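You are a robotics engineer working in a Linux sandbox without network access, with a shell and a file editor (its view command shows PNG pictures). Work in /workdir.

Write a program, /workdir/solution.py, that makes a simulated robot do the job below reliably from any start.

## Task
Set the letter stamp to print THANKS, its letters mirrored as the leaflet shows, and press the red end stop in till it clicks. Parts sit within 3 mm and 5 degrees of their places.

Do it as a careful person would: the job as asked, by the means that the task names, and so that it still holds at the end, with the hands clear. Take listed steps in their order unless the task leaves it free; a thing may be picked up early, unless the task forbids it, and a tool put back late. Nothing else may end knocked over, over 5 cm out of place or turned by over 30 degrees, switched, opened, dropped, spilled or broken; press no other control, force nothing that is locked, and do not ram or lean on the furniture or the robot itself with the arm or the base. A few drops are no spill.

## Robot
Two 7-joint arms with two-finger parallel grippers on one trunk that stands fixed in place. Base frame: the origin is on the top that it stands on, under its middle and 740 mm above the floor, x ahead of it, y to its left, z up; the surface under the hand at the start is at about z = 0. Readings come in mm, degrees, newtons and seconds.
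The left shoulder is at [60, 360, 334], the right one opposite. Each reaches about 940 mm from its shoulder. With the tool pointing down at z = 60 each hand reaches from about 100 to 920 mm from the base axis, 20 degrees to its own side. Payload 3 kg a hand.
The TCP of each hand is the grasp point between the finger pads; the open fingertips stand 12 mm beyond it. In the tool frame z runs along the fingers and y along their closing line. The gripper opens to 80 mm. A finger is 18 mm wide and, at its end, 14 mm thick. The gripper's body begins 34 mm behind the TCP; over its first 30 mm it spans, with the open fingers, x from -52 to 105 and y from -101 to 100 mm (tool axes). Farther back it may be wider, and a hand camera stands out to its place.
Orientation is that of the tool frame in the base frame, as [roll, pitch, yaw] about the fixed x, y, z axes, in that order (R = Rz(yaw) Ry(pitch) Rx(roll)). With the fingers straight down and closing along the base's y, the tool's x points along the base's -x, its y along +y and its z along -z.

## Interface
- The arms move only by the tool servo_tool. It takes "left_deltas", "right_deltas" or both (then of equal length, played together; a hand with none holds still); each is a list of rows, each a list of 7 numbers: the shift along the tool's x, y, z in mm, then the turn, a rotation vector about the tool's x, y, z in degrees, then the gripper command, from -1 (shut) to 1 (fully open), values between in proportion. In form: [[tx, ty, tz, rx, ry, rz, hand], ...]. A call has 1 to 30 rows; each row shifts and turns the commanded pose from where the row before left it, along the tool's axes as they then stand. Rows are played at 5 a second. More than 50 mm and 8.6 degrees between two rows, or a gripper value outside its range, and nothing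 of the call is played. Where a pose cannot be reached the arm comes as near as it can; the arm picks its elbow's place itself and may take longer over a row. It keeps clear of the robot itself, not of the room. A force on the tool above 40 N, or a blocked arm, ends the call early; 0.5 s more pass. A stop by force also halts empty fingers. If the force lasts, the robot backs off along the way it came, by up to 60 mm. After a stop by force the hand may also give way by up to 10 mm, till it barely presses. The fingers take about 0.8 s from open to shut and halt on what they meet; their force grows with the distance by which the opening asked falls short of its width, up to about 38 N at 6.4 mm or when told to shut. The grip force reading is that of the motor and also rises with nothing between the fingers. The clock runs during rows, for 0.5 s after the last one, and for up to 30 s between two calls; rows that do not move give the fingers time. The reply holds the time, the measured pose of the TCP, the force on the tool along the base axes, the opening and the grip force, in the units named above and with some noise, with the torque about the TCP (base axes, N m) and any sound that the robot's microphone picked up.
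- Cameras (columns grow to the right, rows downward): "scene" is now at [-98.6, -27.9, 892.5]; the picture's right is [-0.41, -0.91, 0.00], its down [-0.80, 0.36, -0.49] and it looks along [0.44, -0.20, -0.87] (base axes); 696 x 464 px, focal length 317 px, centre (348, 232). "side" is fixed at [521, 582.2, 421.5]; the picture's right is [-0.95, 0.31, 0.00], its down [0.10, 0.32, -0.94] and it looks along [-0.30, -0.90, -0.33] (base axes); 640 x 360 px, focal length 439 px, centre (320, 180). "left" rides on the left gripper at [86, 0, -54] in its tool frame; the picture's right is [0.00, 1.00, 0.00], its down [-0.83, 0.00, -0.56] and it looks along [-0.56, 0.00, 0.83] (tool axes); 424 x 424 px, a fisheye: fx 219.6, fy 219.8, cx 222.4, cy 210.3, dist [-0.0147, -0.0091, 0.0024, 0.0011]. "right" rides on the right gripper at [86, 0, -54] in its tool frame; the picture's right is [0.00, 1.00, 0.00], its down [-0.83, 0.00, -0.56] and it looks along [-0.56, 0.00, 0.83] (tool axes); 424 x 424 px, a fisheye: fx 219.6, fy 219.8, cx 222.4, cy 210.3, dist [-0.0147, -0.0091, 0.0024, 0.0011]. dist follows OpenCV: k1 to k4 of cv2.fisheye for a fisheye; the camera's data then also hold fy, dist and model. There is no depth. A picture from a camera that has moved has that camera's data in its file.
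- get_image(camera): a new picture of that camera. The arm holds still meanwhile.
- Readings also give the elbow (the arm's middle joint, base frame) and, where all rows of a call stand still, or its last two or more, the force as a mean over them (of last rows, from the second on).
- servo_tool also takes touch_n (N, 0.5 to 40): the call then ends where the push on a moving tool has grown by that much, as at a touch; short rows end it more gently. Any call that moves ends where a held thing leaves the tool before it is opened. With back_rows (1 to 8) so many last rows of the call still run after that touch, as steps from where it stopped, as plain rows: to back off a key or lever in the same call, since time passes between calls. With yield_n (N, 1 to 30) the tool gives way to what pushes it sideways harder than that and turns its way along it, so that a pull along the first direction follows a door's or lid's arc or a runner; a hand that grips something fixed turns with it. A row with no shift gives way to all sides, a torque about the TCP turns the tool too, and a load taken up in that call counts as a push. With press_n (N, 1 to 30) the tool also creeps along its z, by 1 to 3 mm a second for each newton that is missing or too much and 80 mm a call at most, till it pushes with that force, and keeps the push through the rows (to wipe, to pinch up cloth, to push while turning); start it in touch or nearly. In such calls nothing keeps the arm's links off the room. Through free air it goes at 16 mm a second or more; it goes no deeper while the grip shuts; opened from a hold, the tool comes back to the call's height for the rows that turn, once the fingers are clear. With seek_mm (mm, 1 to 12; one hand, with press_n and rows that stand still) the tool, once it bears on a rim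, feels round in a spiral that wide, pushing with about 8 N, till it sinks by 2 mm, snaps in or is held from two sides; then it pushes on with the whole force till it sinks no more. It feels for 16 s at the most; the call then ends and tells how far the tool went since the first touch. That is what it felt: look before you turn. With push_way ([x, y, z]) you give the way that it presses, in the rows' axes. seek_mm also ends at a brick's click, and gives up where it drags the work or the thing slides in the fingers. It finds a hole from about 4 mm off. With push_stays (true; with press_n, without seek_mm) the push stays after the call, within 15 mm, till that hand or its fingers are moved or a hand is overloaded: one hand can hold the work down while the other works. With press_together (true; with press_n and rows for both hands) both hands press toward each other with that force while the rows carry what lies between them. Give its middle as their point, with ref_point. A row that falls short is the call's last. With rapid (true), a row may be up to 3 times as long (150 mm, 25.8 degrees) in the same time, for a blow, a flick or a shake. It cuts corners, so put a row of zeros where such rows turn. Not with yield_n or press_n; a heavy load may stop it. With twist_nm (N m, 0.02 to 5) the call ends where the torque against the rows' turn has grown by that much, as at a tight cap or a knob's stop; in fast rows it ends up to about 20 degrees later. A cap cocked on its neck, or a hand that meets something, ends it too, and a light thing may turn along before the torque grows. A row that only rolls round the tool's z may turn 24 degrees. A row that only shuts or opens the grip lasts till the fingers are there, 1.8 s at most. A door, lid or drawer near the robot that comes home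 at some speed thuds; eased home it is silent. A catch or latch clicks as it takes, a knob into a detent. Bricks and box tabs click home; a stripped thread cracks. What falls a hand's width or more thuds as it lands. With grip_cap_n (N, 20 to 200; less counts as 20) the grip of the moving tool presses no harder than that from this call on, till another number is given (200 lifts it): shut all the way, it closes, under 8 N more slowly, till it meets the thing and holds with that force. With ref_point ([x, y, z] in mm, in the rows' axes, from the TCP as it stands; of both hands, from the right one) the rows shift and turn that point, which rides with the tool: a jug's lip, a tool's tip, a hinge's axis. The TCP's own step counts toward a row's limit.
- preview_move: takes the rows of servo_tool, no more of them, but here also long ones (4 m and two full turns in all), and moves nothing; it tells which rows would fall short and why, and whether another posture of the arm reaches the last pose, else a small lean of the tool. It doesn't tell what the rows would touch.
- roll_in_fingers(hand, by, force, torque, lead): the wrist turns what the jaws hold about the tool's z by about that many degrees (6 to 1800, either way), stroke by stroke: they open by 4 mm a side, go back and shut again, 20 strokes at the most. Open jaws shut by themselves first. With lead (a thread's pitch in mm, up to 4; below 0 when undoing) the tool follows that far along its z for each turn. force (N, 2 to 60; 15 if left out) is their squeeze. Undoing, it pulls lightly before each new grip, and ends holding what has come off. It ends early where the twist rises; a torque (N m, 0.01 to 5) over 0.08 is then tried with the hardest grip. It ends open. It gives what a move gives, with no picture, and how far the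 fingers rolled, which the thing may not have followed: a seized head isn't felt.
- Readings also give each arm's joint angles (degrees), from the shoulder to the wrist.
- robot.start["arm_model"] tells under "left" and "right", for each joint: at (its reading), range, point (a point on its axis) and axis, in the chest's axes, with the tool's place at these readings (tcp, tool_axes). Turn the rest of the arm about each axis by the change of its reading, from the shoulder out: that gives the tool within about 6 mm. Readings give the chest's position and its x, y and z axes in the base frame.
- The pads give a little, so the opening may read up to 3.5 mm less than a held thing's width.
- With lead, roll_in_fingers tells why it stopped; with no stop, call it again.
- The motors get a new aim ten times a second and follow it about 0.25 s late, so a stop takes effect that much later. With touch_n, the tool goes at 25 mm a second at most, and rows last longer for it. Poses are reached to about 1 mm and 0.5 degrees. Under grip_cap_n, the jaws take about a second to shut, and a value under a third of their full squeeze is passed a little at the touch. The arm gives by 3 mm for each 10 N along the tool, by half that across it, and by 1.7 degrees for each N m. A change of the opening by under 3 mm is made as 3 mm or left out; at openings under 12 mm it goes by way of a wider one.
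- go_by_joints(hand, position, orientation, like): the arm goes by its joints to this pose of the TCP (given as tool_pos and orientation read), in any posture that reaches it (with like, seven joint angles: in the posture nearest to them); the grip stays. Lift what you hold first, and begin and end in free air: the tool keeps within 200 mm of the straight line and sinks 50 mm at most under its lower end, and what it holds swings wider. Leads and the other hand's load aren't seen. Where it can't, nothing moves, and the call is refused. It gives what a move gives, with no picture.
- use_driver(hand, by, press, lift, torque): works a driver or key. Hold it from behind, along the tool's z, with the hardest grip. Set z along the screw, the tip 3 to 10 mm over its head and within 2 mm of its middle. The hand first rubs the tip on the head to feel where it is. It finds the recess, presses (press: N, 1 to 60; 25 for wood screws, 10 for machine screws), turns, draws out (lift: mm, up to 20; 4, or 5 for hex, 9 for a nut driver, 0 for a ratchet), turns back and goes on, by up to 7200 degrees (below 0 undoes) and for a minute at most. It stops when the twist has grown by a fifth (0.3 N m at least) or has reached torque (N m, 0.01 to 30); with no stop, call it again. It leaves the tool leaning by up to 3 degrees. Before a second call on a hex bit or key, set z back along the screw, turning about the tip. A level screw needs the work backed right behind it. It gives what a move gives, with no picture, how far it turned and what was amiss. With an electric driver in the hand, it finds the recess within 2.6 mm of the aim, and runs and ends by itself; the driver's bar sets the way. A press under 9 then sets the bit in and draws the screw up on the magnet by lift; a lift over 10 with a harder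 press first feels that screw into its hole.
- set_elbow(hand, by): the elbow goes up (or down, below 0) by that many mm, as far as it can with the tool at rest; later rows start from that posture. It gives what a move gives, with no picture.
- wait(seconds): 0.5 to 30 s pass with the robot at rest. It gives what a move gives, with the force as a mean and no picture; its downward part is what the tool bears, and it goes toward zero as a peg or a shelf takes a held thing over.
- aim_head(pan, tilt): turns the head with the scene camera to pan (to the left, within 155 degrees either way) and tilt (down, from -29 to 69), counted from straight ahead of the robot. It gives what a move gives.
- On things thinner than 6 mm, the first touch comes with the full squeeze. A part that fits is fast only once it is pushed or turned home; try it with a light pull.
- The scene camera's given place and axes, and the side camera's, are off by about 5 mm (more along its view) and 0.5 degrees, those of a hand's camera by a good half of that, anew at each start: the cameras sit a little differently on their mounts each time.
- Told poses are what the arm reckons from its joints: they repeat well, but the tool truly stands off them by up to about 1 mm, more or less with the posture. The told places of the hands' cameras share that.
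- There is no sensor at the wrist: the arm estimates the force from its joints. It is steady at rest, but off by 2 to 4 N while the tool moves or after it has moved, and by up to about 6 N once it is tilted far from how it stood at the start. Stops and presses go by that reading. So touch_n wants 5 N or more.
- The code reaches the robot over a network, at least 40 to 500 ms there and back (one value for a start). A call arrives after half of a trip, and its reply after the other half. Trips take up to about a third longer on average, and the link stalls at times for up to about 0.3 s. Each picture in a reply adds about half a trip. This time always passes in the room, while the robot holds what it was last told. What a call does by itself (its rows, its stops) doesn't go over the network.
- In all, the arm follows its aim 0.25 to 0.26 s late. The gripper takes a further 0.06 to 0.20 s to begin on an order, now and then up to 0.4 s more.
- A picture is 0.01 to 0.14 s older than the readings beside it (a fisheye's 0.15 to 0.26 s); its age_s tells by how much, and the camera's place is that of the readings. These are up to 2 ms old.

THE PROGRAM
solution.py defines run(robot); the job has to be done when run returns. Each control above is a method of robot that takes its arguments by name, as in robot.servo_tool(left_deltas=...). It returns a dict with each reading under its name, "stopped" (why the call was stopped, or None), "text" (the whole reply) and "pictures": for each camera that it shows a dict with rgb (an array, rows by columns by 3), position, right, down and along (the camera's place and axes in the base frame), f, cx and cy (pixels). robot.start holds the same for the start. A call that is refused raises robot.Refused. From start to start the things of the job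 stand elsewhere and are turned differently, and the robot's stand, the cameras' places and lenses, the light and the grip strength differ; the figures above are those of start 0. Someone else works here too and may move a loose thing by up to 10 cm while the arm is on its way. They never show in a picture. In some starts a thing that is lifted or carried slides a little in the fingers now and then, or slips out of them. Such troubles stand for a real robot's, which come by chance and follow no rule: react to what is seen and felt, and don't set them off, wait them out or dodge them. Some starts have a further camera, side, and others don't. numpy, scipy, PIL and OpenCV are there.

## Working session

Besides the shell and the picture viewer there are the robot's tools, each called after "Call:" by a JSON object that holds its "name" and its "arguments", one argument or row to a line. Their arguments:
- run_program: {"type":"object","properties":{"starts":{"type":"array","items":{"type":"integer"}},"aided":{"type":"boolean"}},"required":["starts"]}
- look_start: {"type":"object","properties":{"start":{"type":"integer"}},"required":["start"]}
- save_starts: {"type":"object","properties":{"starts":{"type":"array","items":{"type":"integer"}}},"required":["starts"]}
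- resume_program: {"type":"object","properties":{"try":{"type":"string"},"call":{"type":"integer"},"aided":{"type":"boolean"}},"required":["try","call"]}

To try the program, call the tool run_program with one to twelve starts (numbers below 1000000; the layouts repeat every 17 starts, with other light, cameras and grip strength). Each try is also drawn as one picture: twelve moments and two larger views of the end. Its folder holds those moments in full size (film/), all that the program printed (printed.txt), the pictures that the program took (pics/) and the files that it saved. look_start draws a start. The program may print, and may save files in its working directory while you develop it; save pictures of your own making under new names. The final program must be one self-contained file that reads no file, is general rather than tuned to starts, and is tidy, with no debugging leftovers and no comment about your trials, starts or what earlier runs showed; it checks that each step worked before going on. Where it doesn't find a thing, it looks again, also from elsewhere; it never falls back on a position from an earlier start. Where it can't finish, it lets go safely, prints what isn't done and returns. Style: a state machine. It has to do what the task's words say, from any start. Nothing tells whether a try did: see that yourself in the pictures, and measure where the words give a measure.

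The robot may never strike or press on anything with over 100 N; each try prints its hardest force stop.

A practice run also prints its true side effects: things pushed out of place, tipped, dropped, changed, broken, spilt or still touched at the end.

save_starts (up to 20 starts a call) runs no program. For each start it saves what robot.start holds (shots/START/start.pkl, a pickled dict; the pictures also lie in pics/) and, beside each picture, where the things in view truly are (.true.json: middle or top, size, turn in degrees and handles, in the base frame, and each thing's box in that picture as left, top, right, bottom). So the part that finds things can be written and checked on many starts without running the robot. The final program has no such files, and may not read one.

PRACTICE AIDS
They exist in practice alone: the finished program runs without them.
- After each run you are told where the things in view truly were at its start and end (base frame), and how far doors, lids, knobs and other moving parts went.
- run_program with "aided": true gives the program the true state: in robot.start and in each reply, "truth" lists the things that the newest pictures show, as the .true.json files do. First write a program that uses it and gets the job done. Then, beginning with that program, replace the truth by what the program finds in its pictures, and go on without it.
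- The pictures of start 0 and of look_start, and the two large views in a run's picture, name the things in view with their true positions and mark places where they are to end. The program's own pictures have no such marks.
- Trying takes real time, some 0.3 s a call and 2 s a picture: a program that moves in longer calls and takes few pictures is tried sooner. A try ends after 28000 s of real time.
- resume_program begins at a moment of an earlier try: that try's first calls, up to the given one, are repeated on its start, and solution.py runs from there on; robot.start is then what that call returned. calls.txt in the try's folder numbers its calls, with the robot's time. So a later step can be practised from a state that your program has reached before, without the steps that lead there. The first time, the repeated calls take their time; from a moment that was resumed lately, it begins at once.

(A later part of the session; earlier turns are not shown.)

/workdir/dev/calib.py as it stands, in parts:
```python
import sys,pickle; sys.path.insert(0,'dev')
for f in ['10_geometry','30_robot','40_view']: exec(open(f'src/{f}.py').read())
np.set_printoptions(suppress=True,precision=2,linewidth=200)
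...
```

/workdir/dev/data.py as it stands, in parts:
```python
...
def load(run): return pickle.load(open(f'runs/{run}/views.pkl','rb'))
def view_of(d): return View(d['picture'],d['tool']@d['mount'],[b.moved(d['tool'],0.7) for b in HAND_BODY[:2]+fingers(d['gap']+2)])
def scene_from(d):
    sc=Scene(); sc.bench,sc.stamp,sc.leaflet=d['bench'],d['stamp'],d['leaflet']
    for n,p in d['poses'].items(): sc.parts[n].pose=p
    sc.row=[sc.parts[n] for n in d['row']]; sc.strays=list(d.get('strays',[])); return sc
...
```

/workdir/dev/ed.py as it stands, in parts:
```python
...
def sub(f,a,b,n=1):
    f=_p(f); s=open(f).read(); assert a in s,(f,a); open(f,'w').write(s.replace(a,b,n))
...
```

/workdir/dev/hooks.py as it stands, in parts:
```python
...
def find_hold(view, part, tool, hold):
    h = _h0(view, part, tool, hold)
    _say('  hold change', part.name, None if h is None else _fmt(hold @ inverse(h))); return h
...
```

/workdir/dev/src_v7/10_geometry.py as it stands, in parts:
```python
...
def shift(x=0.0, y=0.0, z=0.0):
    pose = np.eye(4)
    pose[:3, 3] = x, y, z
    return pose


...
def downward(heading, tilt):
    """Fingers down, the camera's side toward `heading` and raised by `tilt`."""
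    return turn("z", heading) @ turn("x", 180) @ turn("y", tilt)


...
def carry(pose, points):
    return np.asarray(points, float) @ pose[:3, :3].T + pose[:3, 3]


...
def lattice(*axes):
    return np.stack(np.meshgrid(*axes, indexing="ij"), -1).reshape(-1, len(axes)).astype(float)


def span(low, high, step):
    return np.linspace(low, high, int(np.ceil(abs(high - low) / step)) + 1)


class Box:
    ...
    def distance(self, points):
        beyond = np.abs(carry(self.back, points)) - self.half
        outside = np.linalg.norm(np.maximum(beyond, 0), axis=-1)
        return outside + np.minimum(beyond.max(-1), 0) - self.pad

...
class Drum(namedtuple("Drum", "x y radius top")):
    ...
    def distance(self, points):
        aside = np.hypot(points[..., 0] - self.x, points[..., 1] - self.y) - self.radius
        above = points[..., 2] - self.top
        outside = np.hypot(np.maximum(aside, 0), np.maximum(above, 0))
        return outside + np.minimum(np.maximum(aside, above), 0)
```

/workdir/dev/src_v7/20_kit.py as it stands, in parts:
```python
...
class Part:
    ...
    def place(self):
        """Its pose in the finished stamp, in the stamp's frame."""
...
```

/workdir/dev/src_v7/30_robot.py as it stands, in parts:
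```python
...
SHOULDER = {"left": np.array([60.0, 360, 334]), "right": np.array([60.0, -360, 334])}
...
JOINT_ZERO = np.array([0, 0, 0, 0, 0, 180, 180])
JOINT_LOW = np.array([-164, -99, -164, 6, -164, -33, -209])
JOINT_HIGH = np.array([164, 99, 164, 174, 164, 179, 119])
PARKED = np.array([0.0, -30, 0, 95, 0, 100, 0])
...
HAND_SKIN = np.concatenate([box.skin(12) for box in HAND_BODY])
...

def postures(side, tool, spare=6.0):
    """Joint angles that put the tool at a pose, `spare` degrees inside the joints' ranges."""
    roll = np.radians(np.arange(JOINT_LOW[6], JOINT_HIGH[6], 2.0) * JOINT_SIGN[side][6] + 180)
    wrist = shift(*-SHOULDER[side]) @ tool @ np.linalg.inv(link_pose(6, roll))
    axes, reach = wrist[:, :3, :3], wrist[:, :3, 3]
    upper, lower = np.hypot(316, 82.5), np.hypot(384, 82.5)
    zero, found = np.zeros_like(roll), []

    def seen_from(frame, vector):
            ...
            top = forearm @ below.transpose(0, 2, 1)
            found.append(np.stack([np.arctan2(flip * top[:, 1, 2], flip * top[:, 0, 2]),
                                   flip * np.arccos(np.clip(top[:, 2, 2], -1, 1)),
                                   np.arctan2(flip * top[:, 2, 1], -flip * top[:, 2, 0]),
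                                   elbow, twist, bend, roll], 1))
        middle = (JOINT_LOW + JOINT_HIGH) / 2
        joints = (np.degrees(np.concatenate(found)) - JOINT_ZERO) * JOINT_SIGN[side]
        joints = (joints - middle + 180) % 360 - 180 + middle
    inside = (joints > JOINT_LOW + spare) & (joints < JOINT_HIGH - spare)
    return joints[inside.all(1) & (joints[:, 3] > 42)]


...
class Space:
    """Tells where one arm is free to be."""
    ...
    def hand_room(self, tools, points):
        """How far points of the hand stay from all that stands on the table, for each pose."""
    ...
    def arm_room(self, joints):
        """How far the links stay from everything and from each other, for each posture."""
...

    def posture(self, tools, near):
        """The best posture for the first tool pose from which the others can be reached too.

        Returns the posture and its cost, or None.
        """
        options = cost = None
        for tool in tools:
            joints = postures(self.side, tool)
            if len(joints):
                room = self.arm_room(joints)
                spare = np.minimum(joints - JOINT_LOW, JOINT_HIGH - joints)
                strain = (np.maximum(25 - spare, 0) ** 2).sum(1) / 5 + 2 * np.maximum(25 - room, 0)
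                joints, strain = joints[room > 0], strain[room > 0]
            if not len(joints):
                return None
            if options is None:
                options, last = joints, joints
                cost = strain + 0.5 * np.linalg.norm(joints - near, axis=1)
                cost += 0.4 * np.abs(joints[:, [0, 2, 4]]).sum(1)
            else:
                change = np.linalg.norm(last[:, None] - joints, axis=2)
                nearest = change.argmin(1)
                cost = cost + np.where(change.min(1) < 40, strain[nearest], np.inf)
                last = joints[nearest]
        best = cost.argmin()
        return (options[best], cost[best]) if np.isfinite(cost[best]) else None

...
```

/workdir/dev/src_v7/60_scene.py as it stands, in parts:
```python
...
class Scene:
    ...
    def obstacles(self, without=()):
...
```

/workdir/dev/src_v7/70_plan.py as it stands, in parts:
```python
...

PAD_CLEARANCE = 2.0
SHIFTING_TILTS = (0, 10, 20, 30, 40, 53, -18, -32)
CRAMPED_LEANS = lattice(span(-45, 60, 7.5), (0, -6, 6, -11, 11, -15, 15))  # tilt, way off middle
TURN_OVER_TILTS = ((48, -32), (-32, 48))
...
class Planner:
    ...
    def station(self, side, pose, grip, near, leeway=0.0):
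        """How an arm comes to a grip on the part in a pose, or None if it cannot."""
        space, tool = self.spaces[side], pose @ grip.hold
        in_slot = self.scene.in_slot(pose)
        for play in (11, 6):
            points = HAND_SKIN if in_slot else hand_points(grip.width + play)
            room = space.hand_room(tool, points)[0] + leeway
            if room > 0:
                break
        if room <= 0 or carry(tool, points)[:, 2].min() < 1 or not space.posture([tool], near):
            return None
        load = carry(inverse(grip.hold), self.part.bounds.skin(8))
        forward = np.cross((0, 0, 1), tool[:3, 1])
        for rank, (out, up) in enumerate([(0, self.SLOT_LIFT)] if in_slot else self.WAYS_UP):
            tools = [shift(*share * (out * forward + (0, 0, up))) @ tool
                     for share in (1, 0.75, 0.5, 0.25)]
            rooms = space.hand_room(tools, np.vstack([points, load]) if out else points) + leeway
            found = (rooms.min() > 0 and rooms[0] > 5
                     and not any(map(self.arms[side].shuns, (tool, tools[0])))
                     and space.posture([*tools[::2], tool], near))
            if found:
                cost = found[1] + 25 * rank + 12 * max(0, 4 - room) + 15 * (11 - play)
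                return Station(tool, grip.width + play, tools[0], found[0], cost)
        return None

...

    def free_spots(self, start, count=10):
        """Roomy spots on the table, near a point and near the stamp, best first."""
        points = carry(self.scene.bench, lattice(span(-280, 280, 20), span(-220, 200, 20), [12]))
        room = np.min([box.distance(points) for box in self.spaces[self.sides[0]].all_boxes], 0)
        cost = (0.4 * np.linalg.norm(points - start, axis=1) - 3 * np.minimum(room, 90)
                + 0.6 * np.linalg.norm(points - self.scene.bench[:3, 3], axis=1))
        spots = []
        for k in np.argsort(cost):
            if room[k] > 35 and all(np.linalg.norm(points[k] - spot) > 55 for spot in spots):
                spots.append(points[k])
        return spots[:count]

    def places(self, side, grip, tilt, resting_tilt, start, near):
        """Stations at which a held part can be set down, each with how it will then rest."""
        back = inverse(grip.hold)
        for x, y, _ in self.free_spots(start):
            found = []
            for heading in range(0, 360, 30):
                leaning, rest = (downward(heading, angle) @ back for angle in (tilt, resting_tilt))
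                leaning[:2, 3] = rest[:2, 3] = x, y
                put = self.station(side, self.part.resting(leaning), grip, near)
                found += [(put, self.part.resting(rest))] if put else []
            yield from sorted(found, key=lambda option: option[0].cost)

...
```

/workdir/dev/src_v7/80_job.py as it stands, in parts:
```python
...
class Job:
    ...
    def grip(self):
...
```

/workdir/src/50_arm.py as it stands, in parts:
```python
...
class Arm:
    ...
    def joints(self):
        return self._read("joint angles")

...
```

```bash
cd /workdir; cat src/10_geometry.py; cat src/40_view.py src/45_find.py
```

```text
"""Set the letter stamp to THANKS and press its end stop home.

Lengths are in mm, angles in degrees, and a pose is a 4 x 4 matrix in the base frame.
"""
import functools
import itertools
from collections import namedtuple
from enum import Enum, auto

import cv2
import numpy as np
from scipy.spatial.transform import Rotation


class Setback(Exception):
    """A step did not work out; the job may go on by looking and trying again."""


# ---------------------------------------------------------------- geometry

def shift(x=0.0, y=0.0, z=0.0):
    pose = np.eye(4)
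    pose[:3, 3] = x, y, z
    return pose


def spin(vector):
    """The turn by a rotation vector."""
    pose = np.eye(4)
    pose[:3, :3] = cv2.Rodrigues(np.radians(np.asarray(vector, float)))[0]
    return pose


def turn(axis, angle):
    return spin(np.eye(3)["xyz".index(axis)] * angle)


def level(x, y, yaw, z=0.0):
    return shift(x, y, z) @ turn("z", yaw)


def downward(heading, tilt):
    """Fingers down, the camera's side toward `heading` and raised by `tilt`."""
    return turn("z", heading) @ turn("x", 180) @ turn("y", tilt)


def inverse(pose):
    back = np.eye(4)
    back[:3, :3] = pose[:3, :3].T
    back[:3, 3] = -pose[:3, :3].T @ pose[:3, 3]
    return back


def carry(pose, points):
    return np.asarray(points, float) @ pose[:3, :3].T + pose[:3, 3]


def rotation_vector(pose):
    return Rotation.from_matrix(pose[:3, :3]).as_rotvec(degrees=True)


def heading_of(pose):
    return np.degrees(np.arctan2(pose[1, 0], pose[0, 0]))


def level_axis(pose):
    """The heading of that axis of a pose which lies most nearly level."""
    x, y = pose[:2, np.abs(pose[2, :3]).argmin()]
    return np.degrees(np.arctan2(y, x))


def tilt_of(tool):
    return np.degrees(np.arctan2(tool[2, 0], -tool[2, 2]))


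def apart(a, b):
    """The distance and the angle between two poses."""
    step = inverse(a) @ b
    return np.linalg.norm(step[:3, 3]), np.linalg.norm(rotation_vector(step))


def between(a, b, share):
    turned = a @ spin(share * rotation_vector(inverse(a) @ b))
    turned[:3, 3] = a[:3, 3] + share * (b[:3, 3] - a[:3, 3])
    return turned


def unit(vectors):
    return vectors / (np.linalg.norm(vectors, axis=-1, keepdims=True) + 1e-12)


def lattice(*axes):
    return np.stack(np.meshgrid(*axes, indexing="ij"), -1).reshape(-1, len(axes)).astype(float)


def span(low, high, step):
    return np.linspace(low, high, int(np.ceil(abs(high - low) / step)) + 1)


class Box:
    """A box given by its extents in `frame`, swollen by `pad` all round."""

    def __init__(self, x, y, z, frame=np.eye(4), pad=0.0):
        low, high = np.array([x, y, z], float).T
        self.pose = frame @ shift(*(low + high) / 2)
        self.back = inverse(self.pose)
        self.half = (high - low) / 2
        self.pad = pad

    def moved(self, pose, pad=None):
        extents = np.outer(self.half, [-1, 1])
        return Box(*extents, pose @ self.pose, self.pad if pad is None else pad)

    def corners(self):
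        return carry(self.pose, lattice(*np.outer(self.half, [-1, 1])))

    def skin(self, step):
        points = lattice(*(span(-h, h, step) for h in self.half))
        return carry(self.pose, points[np.isclose(np.abs(points), self.half).any(1)])

    def distance(self, points):
        beyond = np.abs(carry(self.back, points)) - self.half
        outside = np.linalg.norm(np.maximum(beyond, 0), axis=-1)
        return outside + np.minimum(beyond.max(-1), 0) - self.pad

    def hides(self, eye, points):
        """Which points the box hides from `eye`."""
        start = carry(self.back, eye)
        way = carry(self.back, points) - start + 1e-9
        reach = (self.half + self.pad) * np.sign(way)
        enter, leave = ((-reach - start) / way).max(-1), ((reach - start) / way).min(-1)
        return (enter < leave) & (enter < 1) & (leave > 0)


class Drum(namedtuple("Drum", "x y radius top")):
    """An upright cylinder that stands on the table."""

    def distance(self, points):
        aside = np.hypot(points[..., 0] - self.x, points[..., 1] - self.y) - self.radius
        above = points[..., 2] - self.top
        outside = np.hypot(np.maximum(aside, 0), np.maximum(above, 0))
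        return outside + np.minimum(np.maximum(aside, above), 0)


# ---------------------------------------------------------------- pictures

# What grows across an edge, as weights on the logarithms of red, green and blue.
LIGHTER, ANYTHING = (1.0, 0.0, 0.0), (0.0, 0.0, 0.0)
LESS_RED, LESS_YELLOW = (-1.0, 1.5, -0.5), (1.0, -2.0, 1.0)


def outline(corners, normal, contrast, step, closed=True):
    """Samples of an edge that runs anticlockwise about `normal`, with the inside on its left.

    Each holds a point, the edge's direction, the way out and the contrast in going out.
    """
    corners = np.asarray(corners, float)
    rows = []
    for a, b in list(zip(corners, np.roll(corners, -1, 0)))[:None if closed else -1]:
        count = max(1, int(np.linalg.norm(b - a) / step))
        along = unit(b - a)
        rows += [(a + (b - a) * (k + 0.5) / count, along, np.cross(along, normal), contrast)
                 for k in range(count)]
    return np.array(rows)


def silhouette(box, eye, contrast):
    """Samples of the edges that bound a box as seen from `eye`."""
    eye, rows = carry(box.back, eye), []
    for first, second in itertools.combinations(np.concatenate([np.eye(3), -np.eye(3)]), 2):
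        along = np.cross(first, second)
        shown = [normal @ eye > np.abs(normal) @ box.half for normal in (first, second)]
        if along.any() and shown[0] != shown[1]:
            reach = np.abs(along) @ box.half - 1.5
            rows += [((first + second) * box.half + t * along, along, first + second, contrast)
                     for t in span(-reach, reach, 1.5)]
    return carry_edges(box.pose, np.array(rows).reshape(-1, 4, 3))


def carry_edges(pose, edges):
    moved = edges.copy()
    moved[:, :3] = edges[:, :3] @ pose[:3, :3].T
    moved[:, 0] += pose[:3, 3]
    return moved


class View:
    """A picture from a hand's camera, with the camera's pose and the boxes of the hand in it."""

    def __init__(self, picture, camera, screens=()):
        self.camera, self.screens = camera, list(screens)
        self.eye = camera[:3, 3]
        self.focal = np.array([picture["f"], picture["fy"]])
        self.centre = np.array([picture["cx"], picture["cy"]])
        self.bend = picture["dist"]
        rgb = cv2.GaussianBlur(np.asarray(picture["rgb"], np.float32), (0, 0), 0.6)
        self.size = np.array(rgb.shape[1::-1])
        # The gripper's white body fills the foot of the picture and tells the colour cast.
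        white = np.median(rgb[-52:-28, 160:-140], (0, 1)) + 1
        self.rgb = rgb * (white.mean() / white)
        red, green, blue = cv2.split(cv2.GaussianBlur(np.log(self.rgb + 10), (0, 0), 0.6))
        self.light = self.rgb[..., 0].copy()
        self.warm = np.clip((red - blue - 0.06) / 0.12, 0, 1)
        self.hue = np.clip(red - 2 * green + blue, -0.2, 0.2)  # low on wood, high on rubber
        self.brown = np.clip((red - green - 0.12) / 0.1, 0, 1)
        self.crimson = np.clip((red - green - 1.5 * (green - blue) - 0.14) / 0.2, 0, 1)

    def pixels(self, points):
        local = (np.asarray(points, float) - self.eye) @ self.camera[:3, :3]
        off_axis = np.linalg.norm(local[..., :2], axis=-1, keepdims=True) + 1e-9
        angle = np.arctan2(off_axis, local[..., 2:])
        angle = angle * np.polyval([*self.bend[::-1], 1], np.minimum(angle, 1.5) ** 2)
        return local[..., :2] * angle / off_axis * self.focal + self.centre

    def shows(self, points, boxes=()):
        """Which points lie in the picture, hidden neither by the hand nor by `boxes`."""
        pixels = self.pixels(points)
        seen = ((pixels > 4) & (pixels < self.size - 5)).all(-1)
        seen &= np.linalg.norm(pixels - self.centre, axis=-1) < 0.97 * self.focal[0]
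        for box in [*self.screens, *boxes]:
            seen &= ~box.hides(self.eye, points)
        return seen

    def sample(self, pixels, image=None):
        image = self.rgb if image is None else image
        rows = np.asarray(pixels, np.float32).reshape(-1, pixels.shape[-2], 2)
        values = cv2.remap(image, rows, None, cv2.INTER_LINEAR, borderMode=cv2.BORDER_REPLICATE)
        return values.reshape(pixels.shape[:-1] + image.shape[2:])

    def evened(self, point):
        """The picture's brightness, with shadows toned down but not the print near a point."""
        size = min(int(10 * self.focal[0] / np.linalg.norm(point - self.eye)) | 1, 31)
        around = cv2.morphologyEx(self.light, cv2.MORPH_CLOSE,
                                  cv2.getStructuringElement(cv2.MORPH_ELLIPSE, (size, size)))
        return self.light * (128 / (around + 5)) ** 0.7

    def find_edges(self, pose, edges, reach):
        """Search across each edge sample: where the edge lies, its normal and its strength."""
        points = carry(pose, edges[:, 0])
        pixels = self.pixels(points)
        along, out = (self.pixels(points + 0.2 * edges[:, k] @ pose[:3, :3].T) - pixels
                      for k in (1, 2))
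        along = unit(along)
        normal = unit(out - along * (out * along).sum(1, keepdims=True))
        steps = np.arange(-reach - 1, reach + 1.1, 0.5)
        line = pixels[:, None] + steps[:, None] * normal[:, None]
        colours = np.mean([self.sample(line + k * along[:, None]) for k in (-0.8, 0, 0.8)], 0)
        slope = np.linalg.norm(colours[:, 2:] - colours[:, :-2], axis=2)
        logs = np.einsum("nsc,nc->ns", np.log(colours + 8), edges[:, 3])
        fitting = np.clip((logs[:, 2:] - logs[:, :-2]) / 0.03, 0, 1)
        fitting[~edges[:, 3].any(1)] = 1
        merit = np.sqrt(slope) * fitting * np.exp(-0.5 * (steps[1:-1] / reach) ** 2)
        merit[:, 1:-1] *= (slope[:, 1:-1] >= slope[:, :-2]) & (slope[:, 1:-1] >= slope[:, 2:])
        peak = merit[:, 1:-1].argmax(1) + 1
        index = np.arange(len(peak))
        before, top, after = (slope[index, peak + k] for k in (-1, 0, 1))
        fine = 0.25 * (after - before) / np.maximum(2 * top - before - after, 1e-3)
        offset = steps[peak + 1] + np.clip(fine, -0.5, 0.5)
        strength = np.clip(top / 15, 0, 1) * fitting[index, peak] * (merit[index, peak] > 0)
        return pixels + offset[:, None] * normal, normal, strength

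    def fit(self, pose, edges, slack, reaches=(4, 2.5, 1.5)):
        """Move a pose, along and about its own axes, till its edges lie on the picture's.

        `slack` tells how far it may be off in each of the six. Returns the pose and the share
        of the edges that agree.
        """
        if len(edges) < 8:
            return pose, 0.0
        free = np.flatnonzero(slack)
        basis = np.diag(np.asarray(slack, float))[free]
        amounts = np.zeros(len(free))

        def moved(amounts):
            step = amounts @ basis
            return pose @ shift(*step[:3]) @ spin(step[3:])

        def misses(amounts):
            return ((self.pixels(carry(moved(amounts), edges[:, 0])) - found) * normal).sum(1)

        for reach in reaches:
            found, normal, strength = self.find_edges(moved(amounts), edges, reach)
            miss = misses(amounts)
            slopes = np.stack([(misses(amounts + 0.01 * axis) - miss) / 0.01
                               for axis in np.eye(len(free))], 1)
            change = np.zeros(len(free))
            for tolerance in np.geomspace(reach, max(0.5, reach / 4), 6):
                weight = strength / (1 + ((miss + slopes @ change) / tolerance) ** 2)
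                weighed = slopes.T * weight
                change = -np.linalg.solve(weighed @ slopes + np.eye(len(free)),
                                          weighed @ miss + amounts)
            amounts = amounts + change
        return moved(amounts), float(np.mean((np.abs(misses(amounts)) < 1) & (strength > 0.25)))


# ---------------------------------------------------------------- finding things

def find_mount(picture, gap):
    """Where the camera sits on the hand, from where it sees the dark pads on the white fingers."""
    edges = []
    for way in (1, -1):
        inner, outer = way * (gap / 2 + 2.5), way * (gap / 2 + 9.27)
        corners = [(9, inner, 9.27), (9, outer, 9.27), (9, outer, -4.66), (-10.1, outer, -4.66),
                   (-10.1, inner, -4.66)]
        edges += [outline(corners[:3][::-way], (1, 0, 0), LIGHTER, 1.0, closed=False),
                  outline(corners[2:][::-way], (0, 0, -1), LIGHTER, 1.0, closed=False)]
    edges = carry_edges(inverse(CAMERA_MOUNT), np.concatenate(edges))
    view, slack = View(picture, np.eye(4)), (3, 3, 5, 0.1, 0.1, 0.3)
    guess, _ = max((view.fit(shift(*offset), edges, slack, (7, 4, 2))
                    for offset in lattice((0, -5, 5), (0, -5, 5), (0, -5, 5))),
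                   key=lambda fitted: fitted[1])
    error, share = view.fit(shift(*guess[:3, 3]), edges, slack)
    return CAMERA_MOUNT @ inverse(error), share


def find_pattern(views, tint, inside, outside, area, yaws, cell=4.0):
    """The level pose at which the points `inside` have a tint and those `outside` have not.

    Returns the pose, within the x and y ranges of `area`, and a score of up to 1.
    """
    margin = int(np.linalg.norm(outside[:, :2], axis=1).max() / cell) + 2
    xs, ys = (np.arange(low - margin * cell, high + margin * cell, cell) for low, high in area)
    layers = {}
    for z in {*inside[:, 2], *outside[:, 2]}:
        points = lattice(xs, ys, [z]).reshape(len(xs), len(ys), 3)
        seen = np.array([view.shows(points) for view in views])
        tints = np.array([view.sample(view.pixels(points), tint(view)) for view in views])
        layers[z] = ((tints - 0.5) * seen).sum(0) / np.maximum(seen.sum(0), 1)

    def mean_at(points, yaw):
        total = 0
        for (i, j, _), z in zip(np.round(carry(turn("z", yaw), points) / cell).astype(int),
                                points[:, 2]):
            total = total + layers[z][margin + i:i - margin, margin + j:j - margin]
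        return total / len(points)

    scores = np.array([mean_at(inside, yaw) - mean_at(outside, yaw) for yaw in yaws])
    k, i, j = np.unravel_index(cv2.GaussianBlur(scores, (3, 3), 0).argmax(), scores.shape)
    return level(xs[margin + i], ys[margin + j], yaws[k]), scores[k, i, j]


def fit_holder(view, stamp, slack, reaches, blockers=()):
    """Fit the stamp's frame to the outline of the holder's rim; also tells how well it agrees."""
    edges = outline(HOLDER.corners()[[1, 5, 7, 3]], (0, 0, 1), LESS_RED, 2.5)
    placed = carry_edges(stamp, edges)
    averted = ((view.eye - placed[:, 0]) * placed[:, 2]).sum(1) < 0
    seen = view.shows(placed[:, 0], blockers)
    return view.fit(stamp, edges[averted & seen], slack, reaches)


def find_holder(views, area):
    """The stamp's frame, roughly and but for a half turn, with a score."""
    inside = lattice(span(-80, 80, 10), (-16, 0, 16), [RIM])
    outside = np.concatenate([lattice(span(-80, 80, 16), (-30, 30), [RIM]),
                              lattice((-93, 93), span(-16, 16, 6), [RIM])])
    return find_pattern(views, lambda view: view.brown, inside, outside, area, np.arange(0, 180, 5))


def orient_holder(view, stamp):
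    """Of the frame and its half turn, the one that has the dark peg hole where it belongs."""
    def brightness(pose):
        spots = lattice(PEG_HOLE + span(-3, 3, 1), span(-3, 3, 1), [SLOT_FLOOR])
        return np.percentile(view.sample(view.pixels(carry(pose, spots)), view.light), 25)

    return min(stamp, stamp @ turn("z", 180), key=brightness)


def find_leaflet(views, stamp):
    """The leaflet's frame, from the two brown pictures along its lower edge, with a score."""
    inside = np.concatenate([lattice(span(16, 188, 14), (34, 50, 66), [0]),
                             lattice(span(-172, -24, 14), (50, 66), [0]),
                             lattice(span(-80, -24, 14), [34], [0])])
    outside = np.concatenate([lattice(span(10, 190, 15), (18, 82), [0]),
                              lattice(span(-180, -130, 12), [18], [0]),
                              lattice((-194, -187, -8, 2, 200, 206), (34, 50, 66), [0])])
    corners = carry(stamp, lattice((-260, 260), (70, 320), [0]))[:, :2]
    return find_pattern(views, lambda view: view.warm, carry(SHEET, inside), carry(SHEET, outside),
                        list(zip(corners.min(0), corners.max(0))),
                        heading_of(stamp) + np.arange(-35, 35.1, 1.25))


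def find_spots(view, stamp, blockers, cell=3.0):
    """Middles of the wooden or red patches on the table below the camera."""
    reach = 1.25 * view.eye[2]
    steps = np.arange(-reach, reach, cell)
    points = lattice(view.eye[0] + steps, view.eye[1] + steps, [HALF_HEIGHT])
    points = points.reshape(len(steps), len(steps), 3)
    tint = view.sample(view.pixels(points), view.warm)
    warm = tint > 0
    tint[warm] *= (view.shows(farther(view.eye, points[warm]), blockers)
                   & (WORK_AREA.moved(stamp).distance(points[warm]) < 0))
    tint = cv2.GaussianBlur(cv2.morphologyEx(tint, cv2.MORPH_CLOSE, np.ones((3, 3))), (0, 0), 2.6)
    spots = points[(tint == cv2.dilate(tint, np.ones((9, 9)))) & (tint > 0.3)]
    return spots[np.linalg.norm(spots[:, :2] - view.eye[:2], axis=1) < reach - 25]


def farther(eye, points):
    """Where the lines of sight through some points meet the table."""
    return eye + (points - eye) * (eye[2] / np.maximum(eye[2] - points[..., 2:], 1))


GLYPH_SCALE, GLYPH_MIDDLE = 8, 160
GLYPH_MAPS = {letter: cv2.fillPoly(np.zeros((2 * GLYPH_MIDDLE + 1,) * 2, np.uint8),
                                   [np.int32(np.round(ring * GLYPH_SCALE + GLYPH_MIDDLE))
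                                    for ring in rings], 1) for letter, rings in GLYPHS.items()}


def draw_face(part, eye, points):
    """How light a block's face is along lines of sight, and which of them meet the face."""
    rays = points - eye
    dark = np.zeros(len(points), bool)
    for z in (TYPE_FACE, (TYPE_FACE + TYPE_FOOT) / 2, TYPE_FOOT):
        hits = eye[:2] + rays[:, :2] * (z - eye[2]) / np.minimum(rays[:, 2:], -1e-3)
        cells = np.clip(hits * GLYPH_SCALE + GLYPH_MIDDLE + 0.5, 0, 2 * GLYPH_MIDDLE).astype(int)
        dark |= GLYPH_MAPS[part.name][cells[:, 1], cells[:, 0]] > 0
    return ~dark, dark | (np.abs(hits) < part.body.half[:2] - 1.2).all(1)


def draw_shape(part, eye, points):
    """The hue that a part shows along lines of sight, and which of them pass near it."""
    beyond = eye + 2 * (points - eye)
    body, extra, near = (box.hides(eye, beyond) for box in (
        part.body, part.extra, part.bounds.moved(np.eye(4), 8 if part.name == STOP else 3)))
    if part.name == STOP:
        return body | extra, near
    rubber = extra & (~body | (eye[2] > WOOD_TOP))
    return np.where(rubber, 0.8, -1.0 * body) * draw_face(part, eye, points)[0], near


Match = namedtuple("Match", "score part pose")
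ON_LEVEL = (2, 2, 0, 0, 0, 6)  # slack of a part that rests on something level


def level_shifts(reach, step):
    return lattice(span(-reach, reach, step), span(-reach, reach, step), [0])


def recognise(view, guesses, shifts, blockers=(), by_face=True):
    """Compare the picture with drawings of parts in poses near one another, each at many shifts.

    A block is told by its face or by its shape, the stop by its shape. Returns the best match
    for each guess, best first; the score is the correlation.
    """
    is_stop = guesses[0][0].name == STOP
    by_face = by_face and not is_stop
    middle = np.mean([carry(pose, (0, 0, TYPE_FOOT * by_face)) for _, pose in guesses], 0)
    image, draw = ((view.evened(middle), draw_face) if by_face else
                   (view.crimson if is_stop else view.hue, draw_shape))
    way = unit(middle - view.eye)
    right = unit(np.cross(view.camera[:3, 1], way))
    steps = np.linspace(-1, 1, 41) * (18 if by_face else 27)
    grid = middle + lattice(steps, steps) @ [right, np.cross(way, right)]
    values = view.sample(view.pixels(grid + shifts[:, None]), image)
    values -= values.mean(1, keepdims=True)
    seen = view.shows(grid, blockers) if by_face else view.shows(farther(view.eye, grid), blockers)
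    blur = 1.1 * np.linalg.norm(middle - view.eye) / view.focal[0] / (steps[1] - steps[0])
    drawings, masks, shares = [], [], []
    for part, pose in guesses:
        back = inverse(pose)
        drawing, mask = draw(part, carry(back, view.eye), carry(back, grid))
        needed = mask if by_face else drawing != 0
        shares.append(seen[needed].sum() / max(60, needed.sum()))
        drawing = cv2.GaussianBlur(np.float32(drawing).reshape(41, 41), (0, 0), blur).ravel()
        mask = mask & seen
        drawings.append((drawing - drawing[mask].sum() / max(1, mask.sum())) * mask)
        masks.append(mask)
    drawings, masks = np.float32(drawings).T, np.float32(masks).T
    spread = values ** 2 @ masks - (values @ masks) ** 2 / np.maximum(masks.sum(0), 1)
    scores = values @ drawings / np.sqrt(np.maximum(spread, 0) * (drawings ** 2).sum(0) + 1)
    scores *= np.clip(np.array(shares) / 0.75, 0, 1)
    matches = [Match(float(column.max()), part, shift(*shifts[column.argmax()]) @ pose)
               for (part, pose), column in zip(guesses, scores.T)]
    return sorted(matches, key=lambda match: -match.score)


def part_edges(part, eye):
    """The edges that a part shows to an eye, which is given in its own frame."""
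    edges = silhouette(part.body, eye, LESS_RED if part.name == STOP else ANYTHING)
    beside = edges[:, 0] + edges[:, 2]
    if part.name == STOP:
        edges[:, 0] -= 0.2 * edges[:, 2]  # they are rounded
        return edges[~part.extra.moved(np.eye(4), 1.0).hides(eye, 2 * beside - eye)]
    edges = [edges[edges[:, 0, 2] < WOOD_TOP - 1]]
    seam = outline(part.body.corners()[[1, 5, 7, 3]], (0, 0, 1), LESS_YELLOW, 1.5)
    shown = (unit(eye - seam[:, 0]) * seam[:, 2]).sum(1) > 0.25
    seam[:, 2] = 0, 0, 1
    edges.append(seam[shown])
    if unit(eye - (0, 0, TYPE_FACE))[2] > 0.25:
        letter = np.concatenate([outline(np.insert(ring, 2, TYPE_FACE, 1), (0, 0, 1), LIGHTER, 1.2)
                                 for ring in GLYPHS[part.name]])
        letter[((eye - letter[:, 0]) * letter[:, 2]).sum(1) > 0, 0, 2] = TYPE_FOOT
        edges.append(letter[draw_face(part, eye, letter[:, 0] + 1.2 * letter[:, 2])[0]])
    return np.concatenate(edges)


def fit_part(view, part, pose, axes, slack, reaches, blockers=()):
    """Fit a part's pose to the picture's edges, moving it along and about `axes` by `slack`.

    Also tells the share of its edges that agree.
    """
    pivot = axes.copy()
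    pivot[:3, 3] = pose[:3, 3]
    edges = carry_edges(pose, part_edges(part, carry(inverse(pose), view.eye)))
    edges = edges[view.shows(edges[:, 0], blockers)]
    fitted, share = view.fit(pivot, carry_edges(inverse(pivot), edges), slack, reaches)
    return fitted @ inverse(pivot) @ pose, share


def refine(view, match, axes, slack, blockers=(), by_face=True):
    """A match fitted to the picture's edges and scored anew."""
    pixel = np.linalg.norm(match.pose[:3, 3] - view.eye) / view.focal[0]
    reaches = (np.clip(1.6 / pixel, 1.5, 3.5), 2, 1.5, 1.5)
    pose, _ = fit_part(view, match.part, match.pose, axes, slack, reaches, blockers)
    return recognise(view, [(match.part, pose)], np.zeros((1, 3)), blockers, by_face)[0]


def facing(view, match):
    """Where a fallen block's letter faces: to the side that has a rosy strip, or else down."""
    top = carry(match.pose, match.part.body.corners())[:, 2].max()
    sides = [level(*match.pose[:2, 3], level_axis(match.pose) + yaw, top)
             for yaw in range(0, 360, 90)]
    lines = lattice(span(9, 17, 1), span(-7, 7, 1), [0]).reshape(9, -1, 3)
    red, green, blue = np.transpose([view.sample(view.pixels(carry(side, lines))).mean(1)
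                                     for side in sides])
    rosy = (red - green - 0.8 * np.abs(green - blue)).max(0) / red.max()
    return sides[rosy.argmax()][:3, 0] if rosy.max() > np.sort(rosy)[-2] + 0.015 else (0, 0, -1)


def find_fallen(view, part, spot, blockers):
    """The best match for a part that lies on a side or upside down at a spot."""
    guesses = [(part, part.resting(level(*spot[:2], yaw) @ rest))
               for rest in FALLEN for yaw in range(0, 360, 10)]
    matches = recognise(view, guesses, level_shifts(9, 1.5), blockers, by_face=False)
    if part.name != STOP:
        way = facing(view, matches[0])
        matches = [match for match in matches if match.pose[:3, 2] @ way > 0.95]
    return max((refine(view, match, np.eye(4), ON_LEVEL, blockers, by_face=False)
                for match in matches[:4]), key=lambda match: match.score)


def find_on_holder(view, stamp, blockers):
    """The middle of a patch on the holder that is not of its brown, in the stamp's frame."""
    xs, ys = span(-82, 82, 2), span(-18, 18, 2)
    points = carry(stamp, lattice(xs, ys, [RIM])).reshape(len(xs), len(ys), 3)
    pixels = view.pixels(points)
    red, green, _ = np.log(view.sample(pixels) + 10).transpose(2, 0, 1)
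    brown = np.median((red - green)[:, np.abs(ys) > 15])
    odd = (red - green < 0.72 * brown) | (view.sample(pixels, view.crimson) > 0.8)
    patch = cv2.morphologyEx(np.float32(odd & view.shows(points, blockers)), cv2.MORPH_CLOSE,
                             np.ones((5, 5)))
    patch = cv2.GaussianBlur(patch, (0, 0), 4, borderType=cv2.BORDER_CONSTANT)
    if patch.max() < 0.3:
        return None
    point = points[patch > 0.8 * patch.max()].mean(0)
    return carry(inverse(stamp), point + (view.eye - point) * TYPE_FOOT / (view.eye[2] - RIM))


def find_hold(view, part, tool, hold):
    """The tool's pose in the frame of the part that it holds, allowing for a slide; or None."""
    expected = tool @ inverse(hold)
    here = shift(*expected[:3, 3])
    fits = [fit_part(view, part, shift(*tool[:3, :3] @ slide) @ here @ spin(tool[:3, 1] * angle)
                     @ inverse(here) @ expected, tool, (2, 0.3, 2, 0.5, 1, 0.5), (5, 3, 1.5, 1.5))
            for angle in (0, -9, 9) for slide in lattice((0, -4, 4), [0], (0, -4, 4, 8))]
    pose, share = max(fits, key=lambda fit: fit[1] - np.dot(apart(fit[0], expected), (0.015, 0.03)))
    return inverse(pose) @ tool if share > 0.6 else None
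```

```bash
cd /workdir; grep -n -B3 -A1 "STRAYED" runs/023_start571/trace.txt | cut -c1-170 | head -70; for r in runs/023_*; do echo $r $(grep -c STRAYED $r/trace.txt); done
```

```text
155-CARRY cpu24
156-   REFUSED go_by_joints it found no way there; nothing moved
157-   #87 t145 r [ 327.7 -685.5  204. ] rel[213.5   3.3 204. ] h8 t28 gap22.8 F[-1.3 -0.1  0.6] q[-31, -10, -8, 156, 98, 1, 40]  
158:   STRAYED [ 23. -30. -84. 157. 143. -21. -29.]
159-   REFUSED go_by_joints it found no way there; nothing moved
160-   #89 t152 r [ 247.2 -685.2  198. ] rel[213.4 -77.2 198. ] h3 t26 gap22.8 F[ 0.  -1.9  0.6] q[-38, -18, -11, 165, 93, 0, 41]  
161:   STRAYED [ 23. -30. -84. 157. 143. -21. -29.]
162-   REFUSED go_by_joints it found no way there; nothing moved
163-   #91 t159 r [ 216.2 -673.3  183.8] rel[ 201.5 -108.2  183.8] h1 t26 gap22.8 F[-1.  -0.2  1.2] q[-40, -20, -13, 170, 89, 2, 42]  
164:   STRAYED [ 23. -30. -84. 157. 143. -21. -29.]
165-   REFUSED go_by_joints it found no way there; nothing moved
166-   #93 t165 r [ 203.9 -664.   174.9] rel[ 192.3 -120.6  174.9] h0 t26 gap22.8 F[-0.6 -1.2  0.8] q[-41, -21, -14, 171, 94, 3, 36]  
167:   STRAYED [ 23. -30. -84. 157. 143. -21. -29.]
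168-   REFUSED go_by_joints it found no way there; nothing moved
169-   #95 t172 r [ 202.4 -658.   170.8] rel[ 186.3 -122.1  170.8] h-0 t27 gap22.8 F[-0.6 -0.3  0.8] q[-39, -22, -16, 172, 93, 3, 37]  
170:   STRAYED [ 23. -30. -84. 157. 143. -21. -29.]
171-   REFUSED go_by_joints it found no way there; nothing moved
--
231-   #119 t207 r [ 289.5 -764.   150.2] rel[291.7 -35.  150.2] h-90 t30 gap49.0 F[ 0.  -2.3  1.2] q[-29, 5, -37, 148, -86, 9, -72]  
232-   DEVIATION 9 [-17.   1. -42. 150. -67.   7. -39.]
233-   #120 t209 r [ 354.  -741.   183.1] rel[268.6  29.5 183.1] h-138 t14 gap49.0 F[-2.4 -0.7  0.4] q[-26, 1, -33, 149, -68, 7, -38]  
234:   STRAYED [-17.   1. -42. 150. -67.   7. -39.]
235-   #121 t212 r [ 337.9 -695.4   77.7] rel[223.   13.3  77.7] h89 t-24 gap49.0 F[ 0.4 -0.3  0.6] q[16, 27, -56, 156, -2, -1, 59]  
--
269-   #139 t241 r [ 277.4 -613.   102.6] rel[140.7 -47.4 102.6] h105 t19 gap49.3 F[-0.8  0.2  0.7] q[13, 4, -62, 155, 10, 43, 16]  
270-   DEVIATION 12 [ -3.  -1. -52. 161. -13.  34. -13.]
271-   #140 t243 r [ 242.7 -624.6   95.4] rel[152.4 -82.   95.4] h150 t15 gap49.3 F[0.  1.8 1.5] q[10, -1, -64, 161, -13, 34, -12]  
272:   STRAYED [ -3.  -1. -52. 161. -13.  34. -13.]
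273-   #141 t244 r [ 242.8 -624.6   95.3] rel[152.4 -81.9  95.3] h150 t15 gap49.3 F[0.3 1.9 1.4] q[10, -1, -64, 161, -13, 34, -12]  
--
385-   #207 t355 l [424.9 360.4 708.2] rel[-832.9   94.1  708.2] h-180 t-15 gap36.8 F[ 0.8  0.2 -0.9] q[-2, -30, 1, 95, 1, 100, 0]  
386-   DEVIATION 9 [ 30.  -1.   0. 108.  -7.  53. -82.]
387-   #208 t357 l [602.1  57.4 448.8] rel[-530.9  273.   448.8] h65 t4 gap36.8 F[1.2 0.1 0.7] q[21, -1, 10, 108, -6, 53, -82]  
388:   STRAYED [  62.   28.    0.  122.  -14.    6. -163.]
389-   DEVIATION 3 [  62.   28.    0.  122.  -14.    6. -163.]
--
704-    refine E 0.89->0.97
705-   DEVIATION 11 [-23.   3. -23. 145. -14.  43. -35.]
706-   #406 t676 r [ 333.1 -677.   145.7] rel[204.6   6.2 145.7] h180 t15 gap0.0 F[-0.5  0.9  0.5] q[-33, 3, -13, 145, -15, 44, -34]  
707:   STRAYED [-23.   3. -23. 145. -14.  43. -35.]
708-   #407 t676 r [ 333.6 -676.6  145.8] rel[204.2   6.7 145.8] h180 t15 gap0.0 F[-0.4  1.1  0.7] q[-33, 3, -13, 145, -15, 44, -34]  
runs/023_start333 1
runs/023_start503 3
runs/023_start505 2
runs/023_start537 8
runs/023_start571 9
runs/023_start588 1
```

```bash
cd /workdir; cat > dev/t44.py <<'E'
exec(open('dev/data.py').read())
import types
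for run in ('023_start333','023_start588'):
    V=load(run); d=[v for v in V if v['state']=='aim' and v['part']=='N'][-1]
    sc=scene_from(d); part=sc.parts['N']; v=view_of(d)
    hold=find_hold(v,part,d['tool'],d['hold'])
    tool=sc.stamp@part.place()@hold
    sp=Space('left',sc.obstacles(without=(part,)),PARKED)
    for name,t in (('put',tool),('hover',shift(z=45)@tool),('planned',sc.stamp@part.place()@d['hold'])):
        for spare in (6,3,0):
            q=postures('left',t,spare)
            print(run,name,spare,len(q),(sp.arm_room(q).max(),q[sp.arm_room(q).argmax()].round()) if len(q) else '')
    print(sp.hand_room(tool,HAND_SKIN))
E
python3 dev/t44.py
```

```text
023_start333 put 6 0 
023_start333 put 3 0 
023_start333 put 0 0 
023_start333 hover 6 11 (np.float64(34.24579680822808), array([  53.,   76.,   44.,   43.,  -41.,   50., -189.]))
023_start333 hover 3 14 (np.float64(34.24579680822808), array([  53.,   76.,   44.,   43.,  -41.,   50., -189.]))
023_start333 hover 0 15 (np.float64(34.24579680822808), array([  53.,   76.,   44.,   43.,  -41.,   50., -189.]))
023_start333 planned 6 5 (np.float64(31.098544672736608), array([-120.,  -76., -153.,   42.,  -22.,   43., -195.]))
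023_start333 planned 3 8 (np.float64(31.098544672736608), array([-120.,  -76., -153.,   42.,  -22.,   43., -195.]))
023_start333 planned 0 10 (np.float64(31.098544672736608), array([-120.,  -76., -153.,   42.,  -22.,   43., -195.]))
[30.]
023_start588 put 6 0 
023_start588 put 3 0 
023_start588 put 0 0 
023_start588 hover 6 13 (np.float64(40.29005225081863), array([-130.,  -79., -126.,   42.,  -53.,   53., -187.]))
023_start588 hover 3 16 (np.float64(40.29005225081863), array([-130.,  -79., -126.,   42.,  -53.,   53., -187.]))
023_start588 hover 0 17 (np.float64(40.29005225081863), array([-130.,  -79., -126.,   42.,  -53.,   53., -187.]))
023_start588 planned 6 9 (np.float64(39.818686225410175), array([  55.,   79.,   38.,   42.,  -36.,   45., -191.]))
023_start588 planned 3 12 (np.float64(39.818686225410175), array([  55.,   79.,   38.,   42.,  -36.,   45., -191.]))
023_start588 planned 0 14 (np.float64(39.818686225410175), array([  55.,   79.,   38.,   42.,  -36.,   45., -191.]))
[30.]
```

```bash
cd /workdir; cat dev/ed.py; cat > /tmp/e1.py <<'E'
exec(open('/workdir/dev/ed.py').read())
sub('30_robot','JOINT_LOW = np.array([-164, -99, -164, 6, -164, -33, -209])','JOINT_LOW = np.array([-164, -99, -164, 36, -164, -33, -209])  # the elbow is kept bent')
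sub('30_robot','def postures(side, tool, spare=6.0):','def postures(side, tool, spare):')
sub('30_robot','''    inside = (joints > JOINT_LOW + spare) & (joints < JOINT_HIGH - spare)
    return joints[inside.all(1) & (joints[:, 3] > 42)]''','''    return joints[((joints > JOINT_LOW + spare) & (joints < JOINT_HIGH - spare)).all(1)]''')
sub('30_robot','''    def posture(self, tools, near):
        """The best posture for the first tool pose from which the others can be reached too.

        Returns the posture and its cost, or None.
        """''','''    def posture(self, tools, near, lenient=False):
        """The best posture for the first tool pose from which the others can be reached too.

        Returns the posture and its cost, or None. Unless lenient, it keeps something in reserve.
        """''')
sub('30_robot','''            joints = postures(self.side, tool)
            if len(joints):
                room = self.arm_room(joints)
''','''            joints = postures(self.side, tool, 3 if lenient else 6)
            if len(joints):
                room = self.arm_room(joints) + 3 * lenient
''')
sub('70_plan','''        """How an arm comes to a grip on the part in a pose, or None if it cannot."""
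        space, tool = self.spaces[side], pose @ grip.hold
        in_slot = self.scene.in_slot(pose)
''','''        """How an arm comes to a grip on the part in a pose, or None if it cannot.

        With leeway, as for a small change to a plan, the hand may come that much nearer to things.
        """
        space, tool = self.spaces[side], pose @ grip.hold
        in_slot, lenient = self.scene.in_slot(pose), leeway > 0
''')
sub('70_plan','''        if room <= 0 or carry(tool, points)[:, 2].min() < 1 or not space.posture([tool], near):
            return None
''','''        if (room <= 0 or carry(tool, points)[:, 2].min() < 1
                or not space.posture([tool], near, lenient)):
            return None
''')
sub('70_plan','and space.posture([*tools[::2], tool], near))','and space.posture([*tools[::2], tool], near, lenient))')
sub('70_plan','''    def free_spots(self, start, count=10):
        """Roomy spots on the table, near a point and near the stamp, best first."""
        points = carry(self.scene.bench, lattice(span(-280, 280, 20), span(-220, 200, 20), [12]))
        room = np.min([box.distance(points) for box in self.spaces[self.sides[0]].all_boxes], 0)
        cost = (0.4 * np.linalg.norm(points - start, axis=1) - 3 * np.minimum(room, 90)
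                + 0.6 * np.linalg.norm(points - self.scene.bench[:3, 3], axis=1))
''','''    def free_spots(self, side, start, count=10):
        """Roomy spots on the table, near a point and the stamp and in an arm's reach, best first."""
        points = carry(self.scene.bench, lattice(span(-280, 280, 20), span(-220, 200, 20), [12]))
        room = np.min([box.distance(points) for box in self.spaces[side].all_boxes], 0)
        from_start, from_stamp, from_arm = (np.linalg.norm(points - point, axis=1) for point in (
            start, self.scene.bench[:3, 3], SHOULDER[side]))
        cost = (0.4 * from_start + 0.6 * from_stamp + 4 * np.maximum(from_arm - EASY_REACH, 0)
                - 3 * np.minimum(room, 90))
''')
sub('70_plan','for x, y, _ in self.free_spots(start):','for x, y, _ in self.free_spots(side, start):')
sub('70_plan','PAD_CLEARANCE = 2.0\n','PAD_CLEARANCE = 2.0\nEASY_REACH = 780.0  # from a shoulder to the table\n')
E
python3 /tmp/e1.py
cat > /tmp/r.py <<'E'
exec(open('dev/data.py').read())
for tilt in (0,12,24,36,-18,-24):
    out=[]
    for h in range(0,360,45):
        best=0
        for r in range(500,1000,10):
            if len(postures('left',shift(60,360-r,14)@downward(h,tilt),6)): best=r
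        out.append(round(np.hypot(best,322)))
    print(tilt,out)
E
python3 /tmp/r.py
```

```text
def _p(f): return '/workdir/'+(f if '/' in f else 'src/'+f)+('' if '.' in f else '.py')
def sub(f,a,b,n=1):
    f=_p(f); s=open(f).read(); assert a in s,(f,a); open(f,'w').write(s.replace(a,b,n))
def cut(f,a,b,new):
    """replace from marker a up to (not including) marker b"""
    f=_p(f); s=open(f).read(); i=s.index(a); j=s.index(b,i+1) if b else len(s); open(f,'w').write(s[:i]+new+s[j:])
0 [853, 853, 853, 853, 853, 825, 853, 853]
12 [853, 825, 807, 825, 853, 862, 881, 872]
24 [844, 789, 771, 789, 844, 890, 909, 890]
36 [835, 761, 725, 761, 835, 909, 928, 909]
-18 [844, 881, 900, 881, 844, 798, 789, 807]
-24 [844, 890, 909, 890, 844, 780, 771, 789]
```

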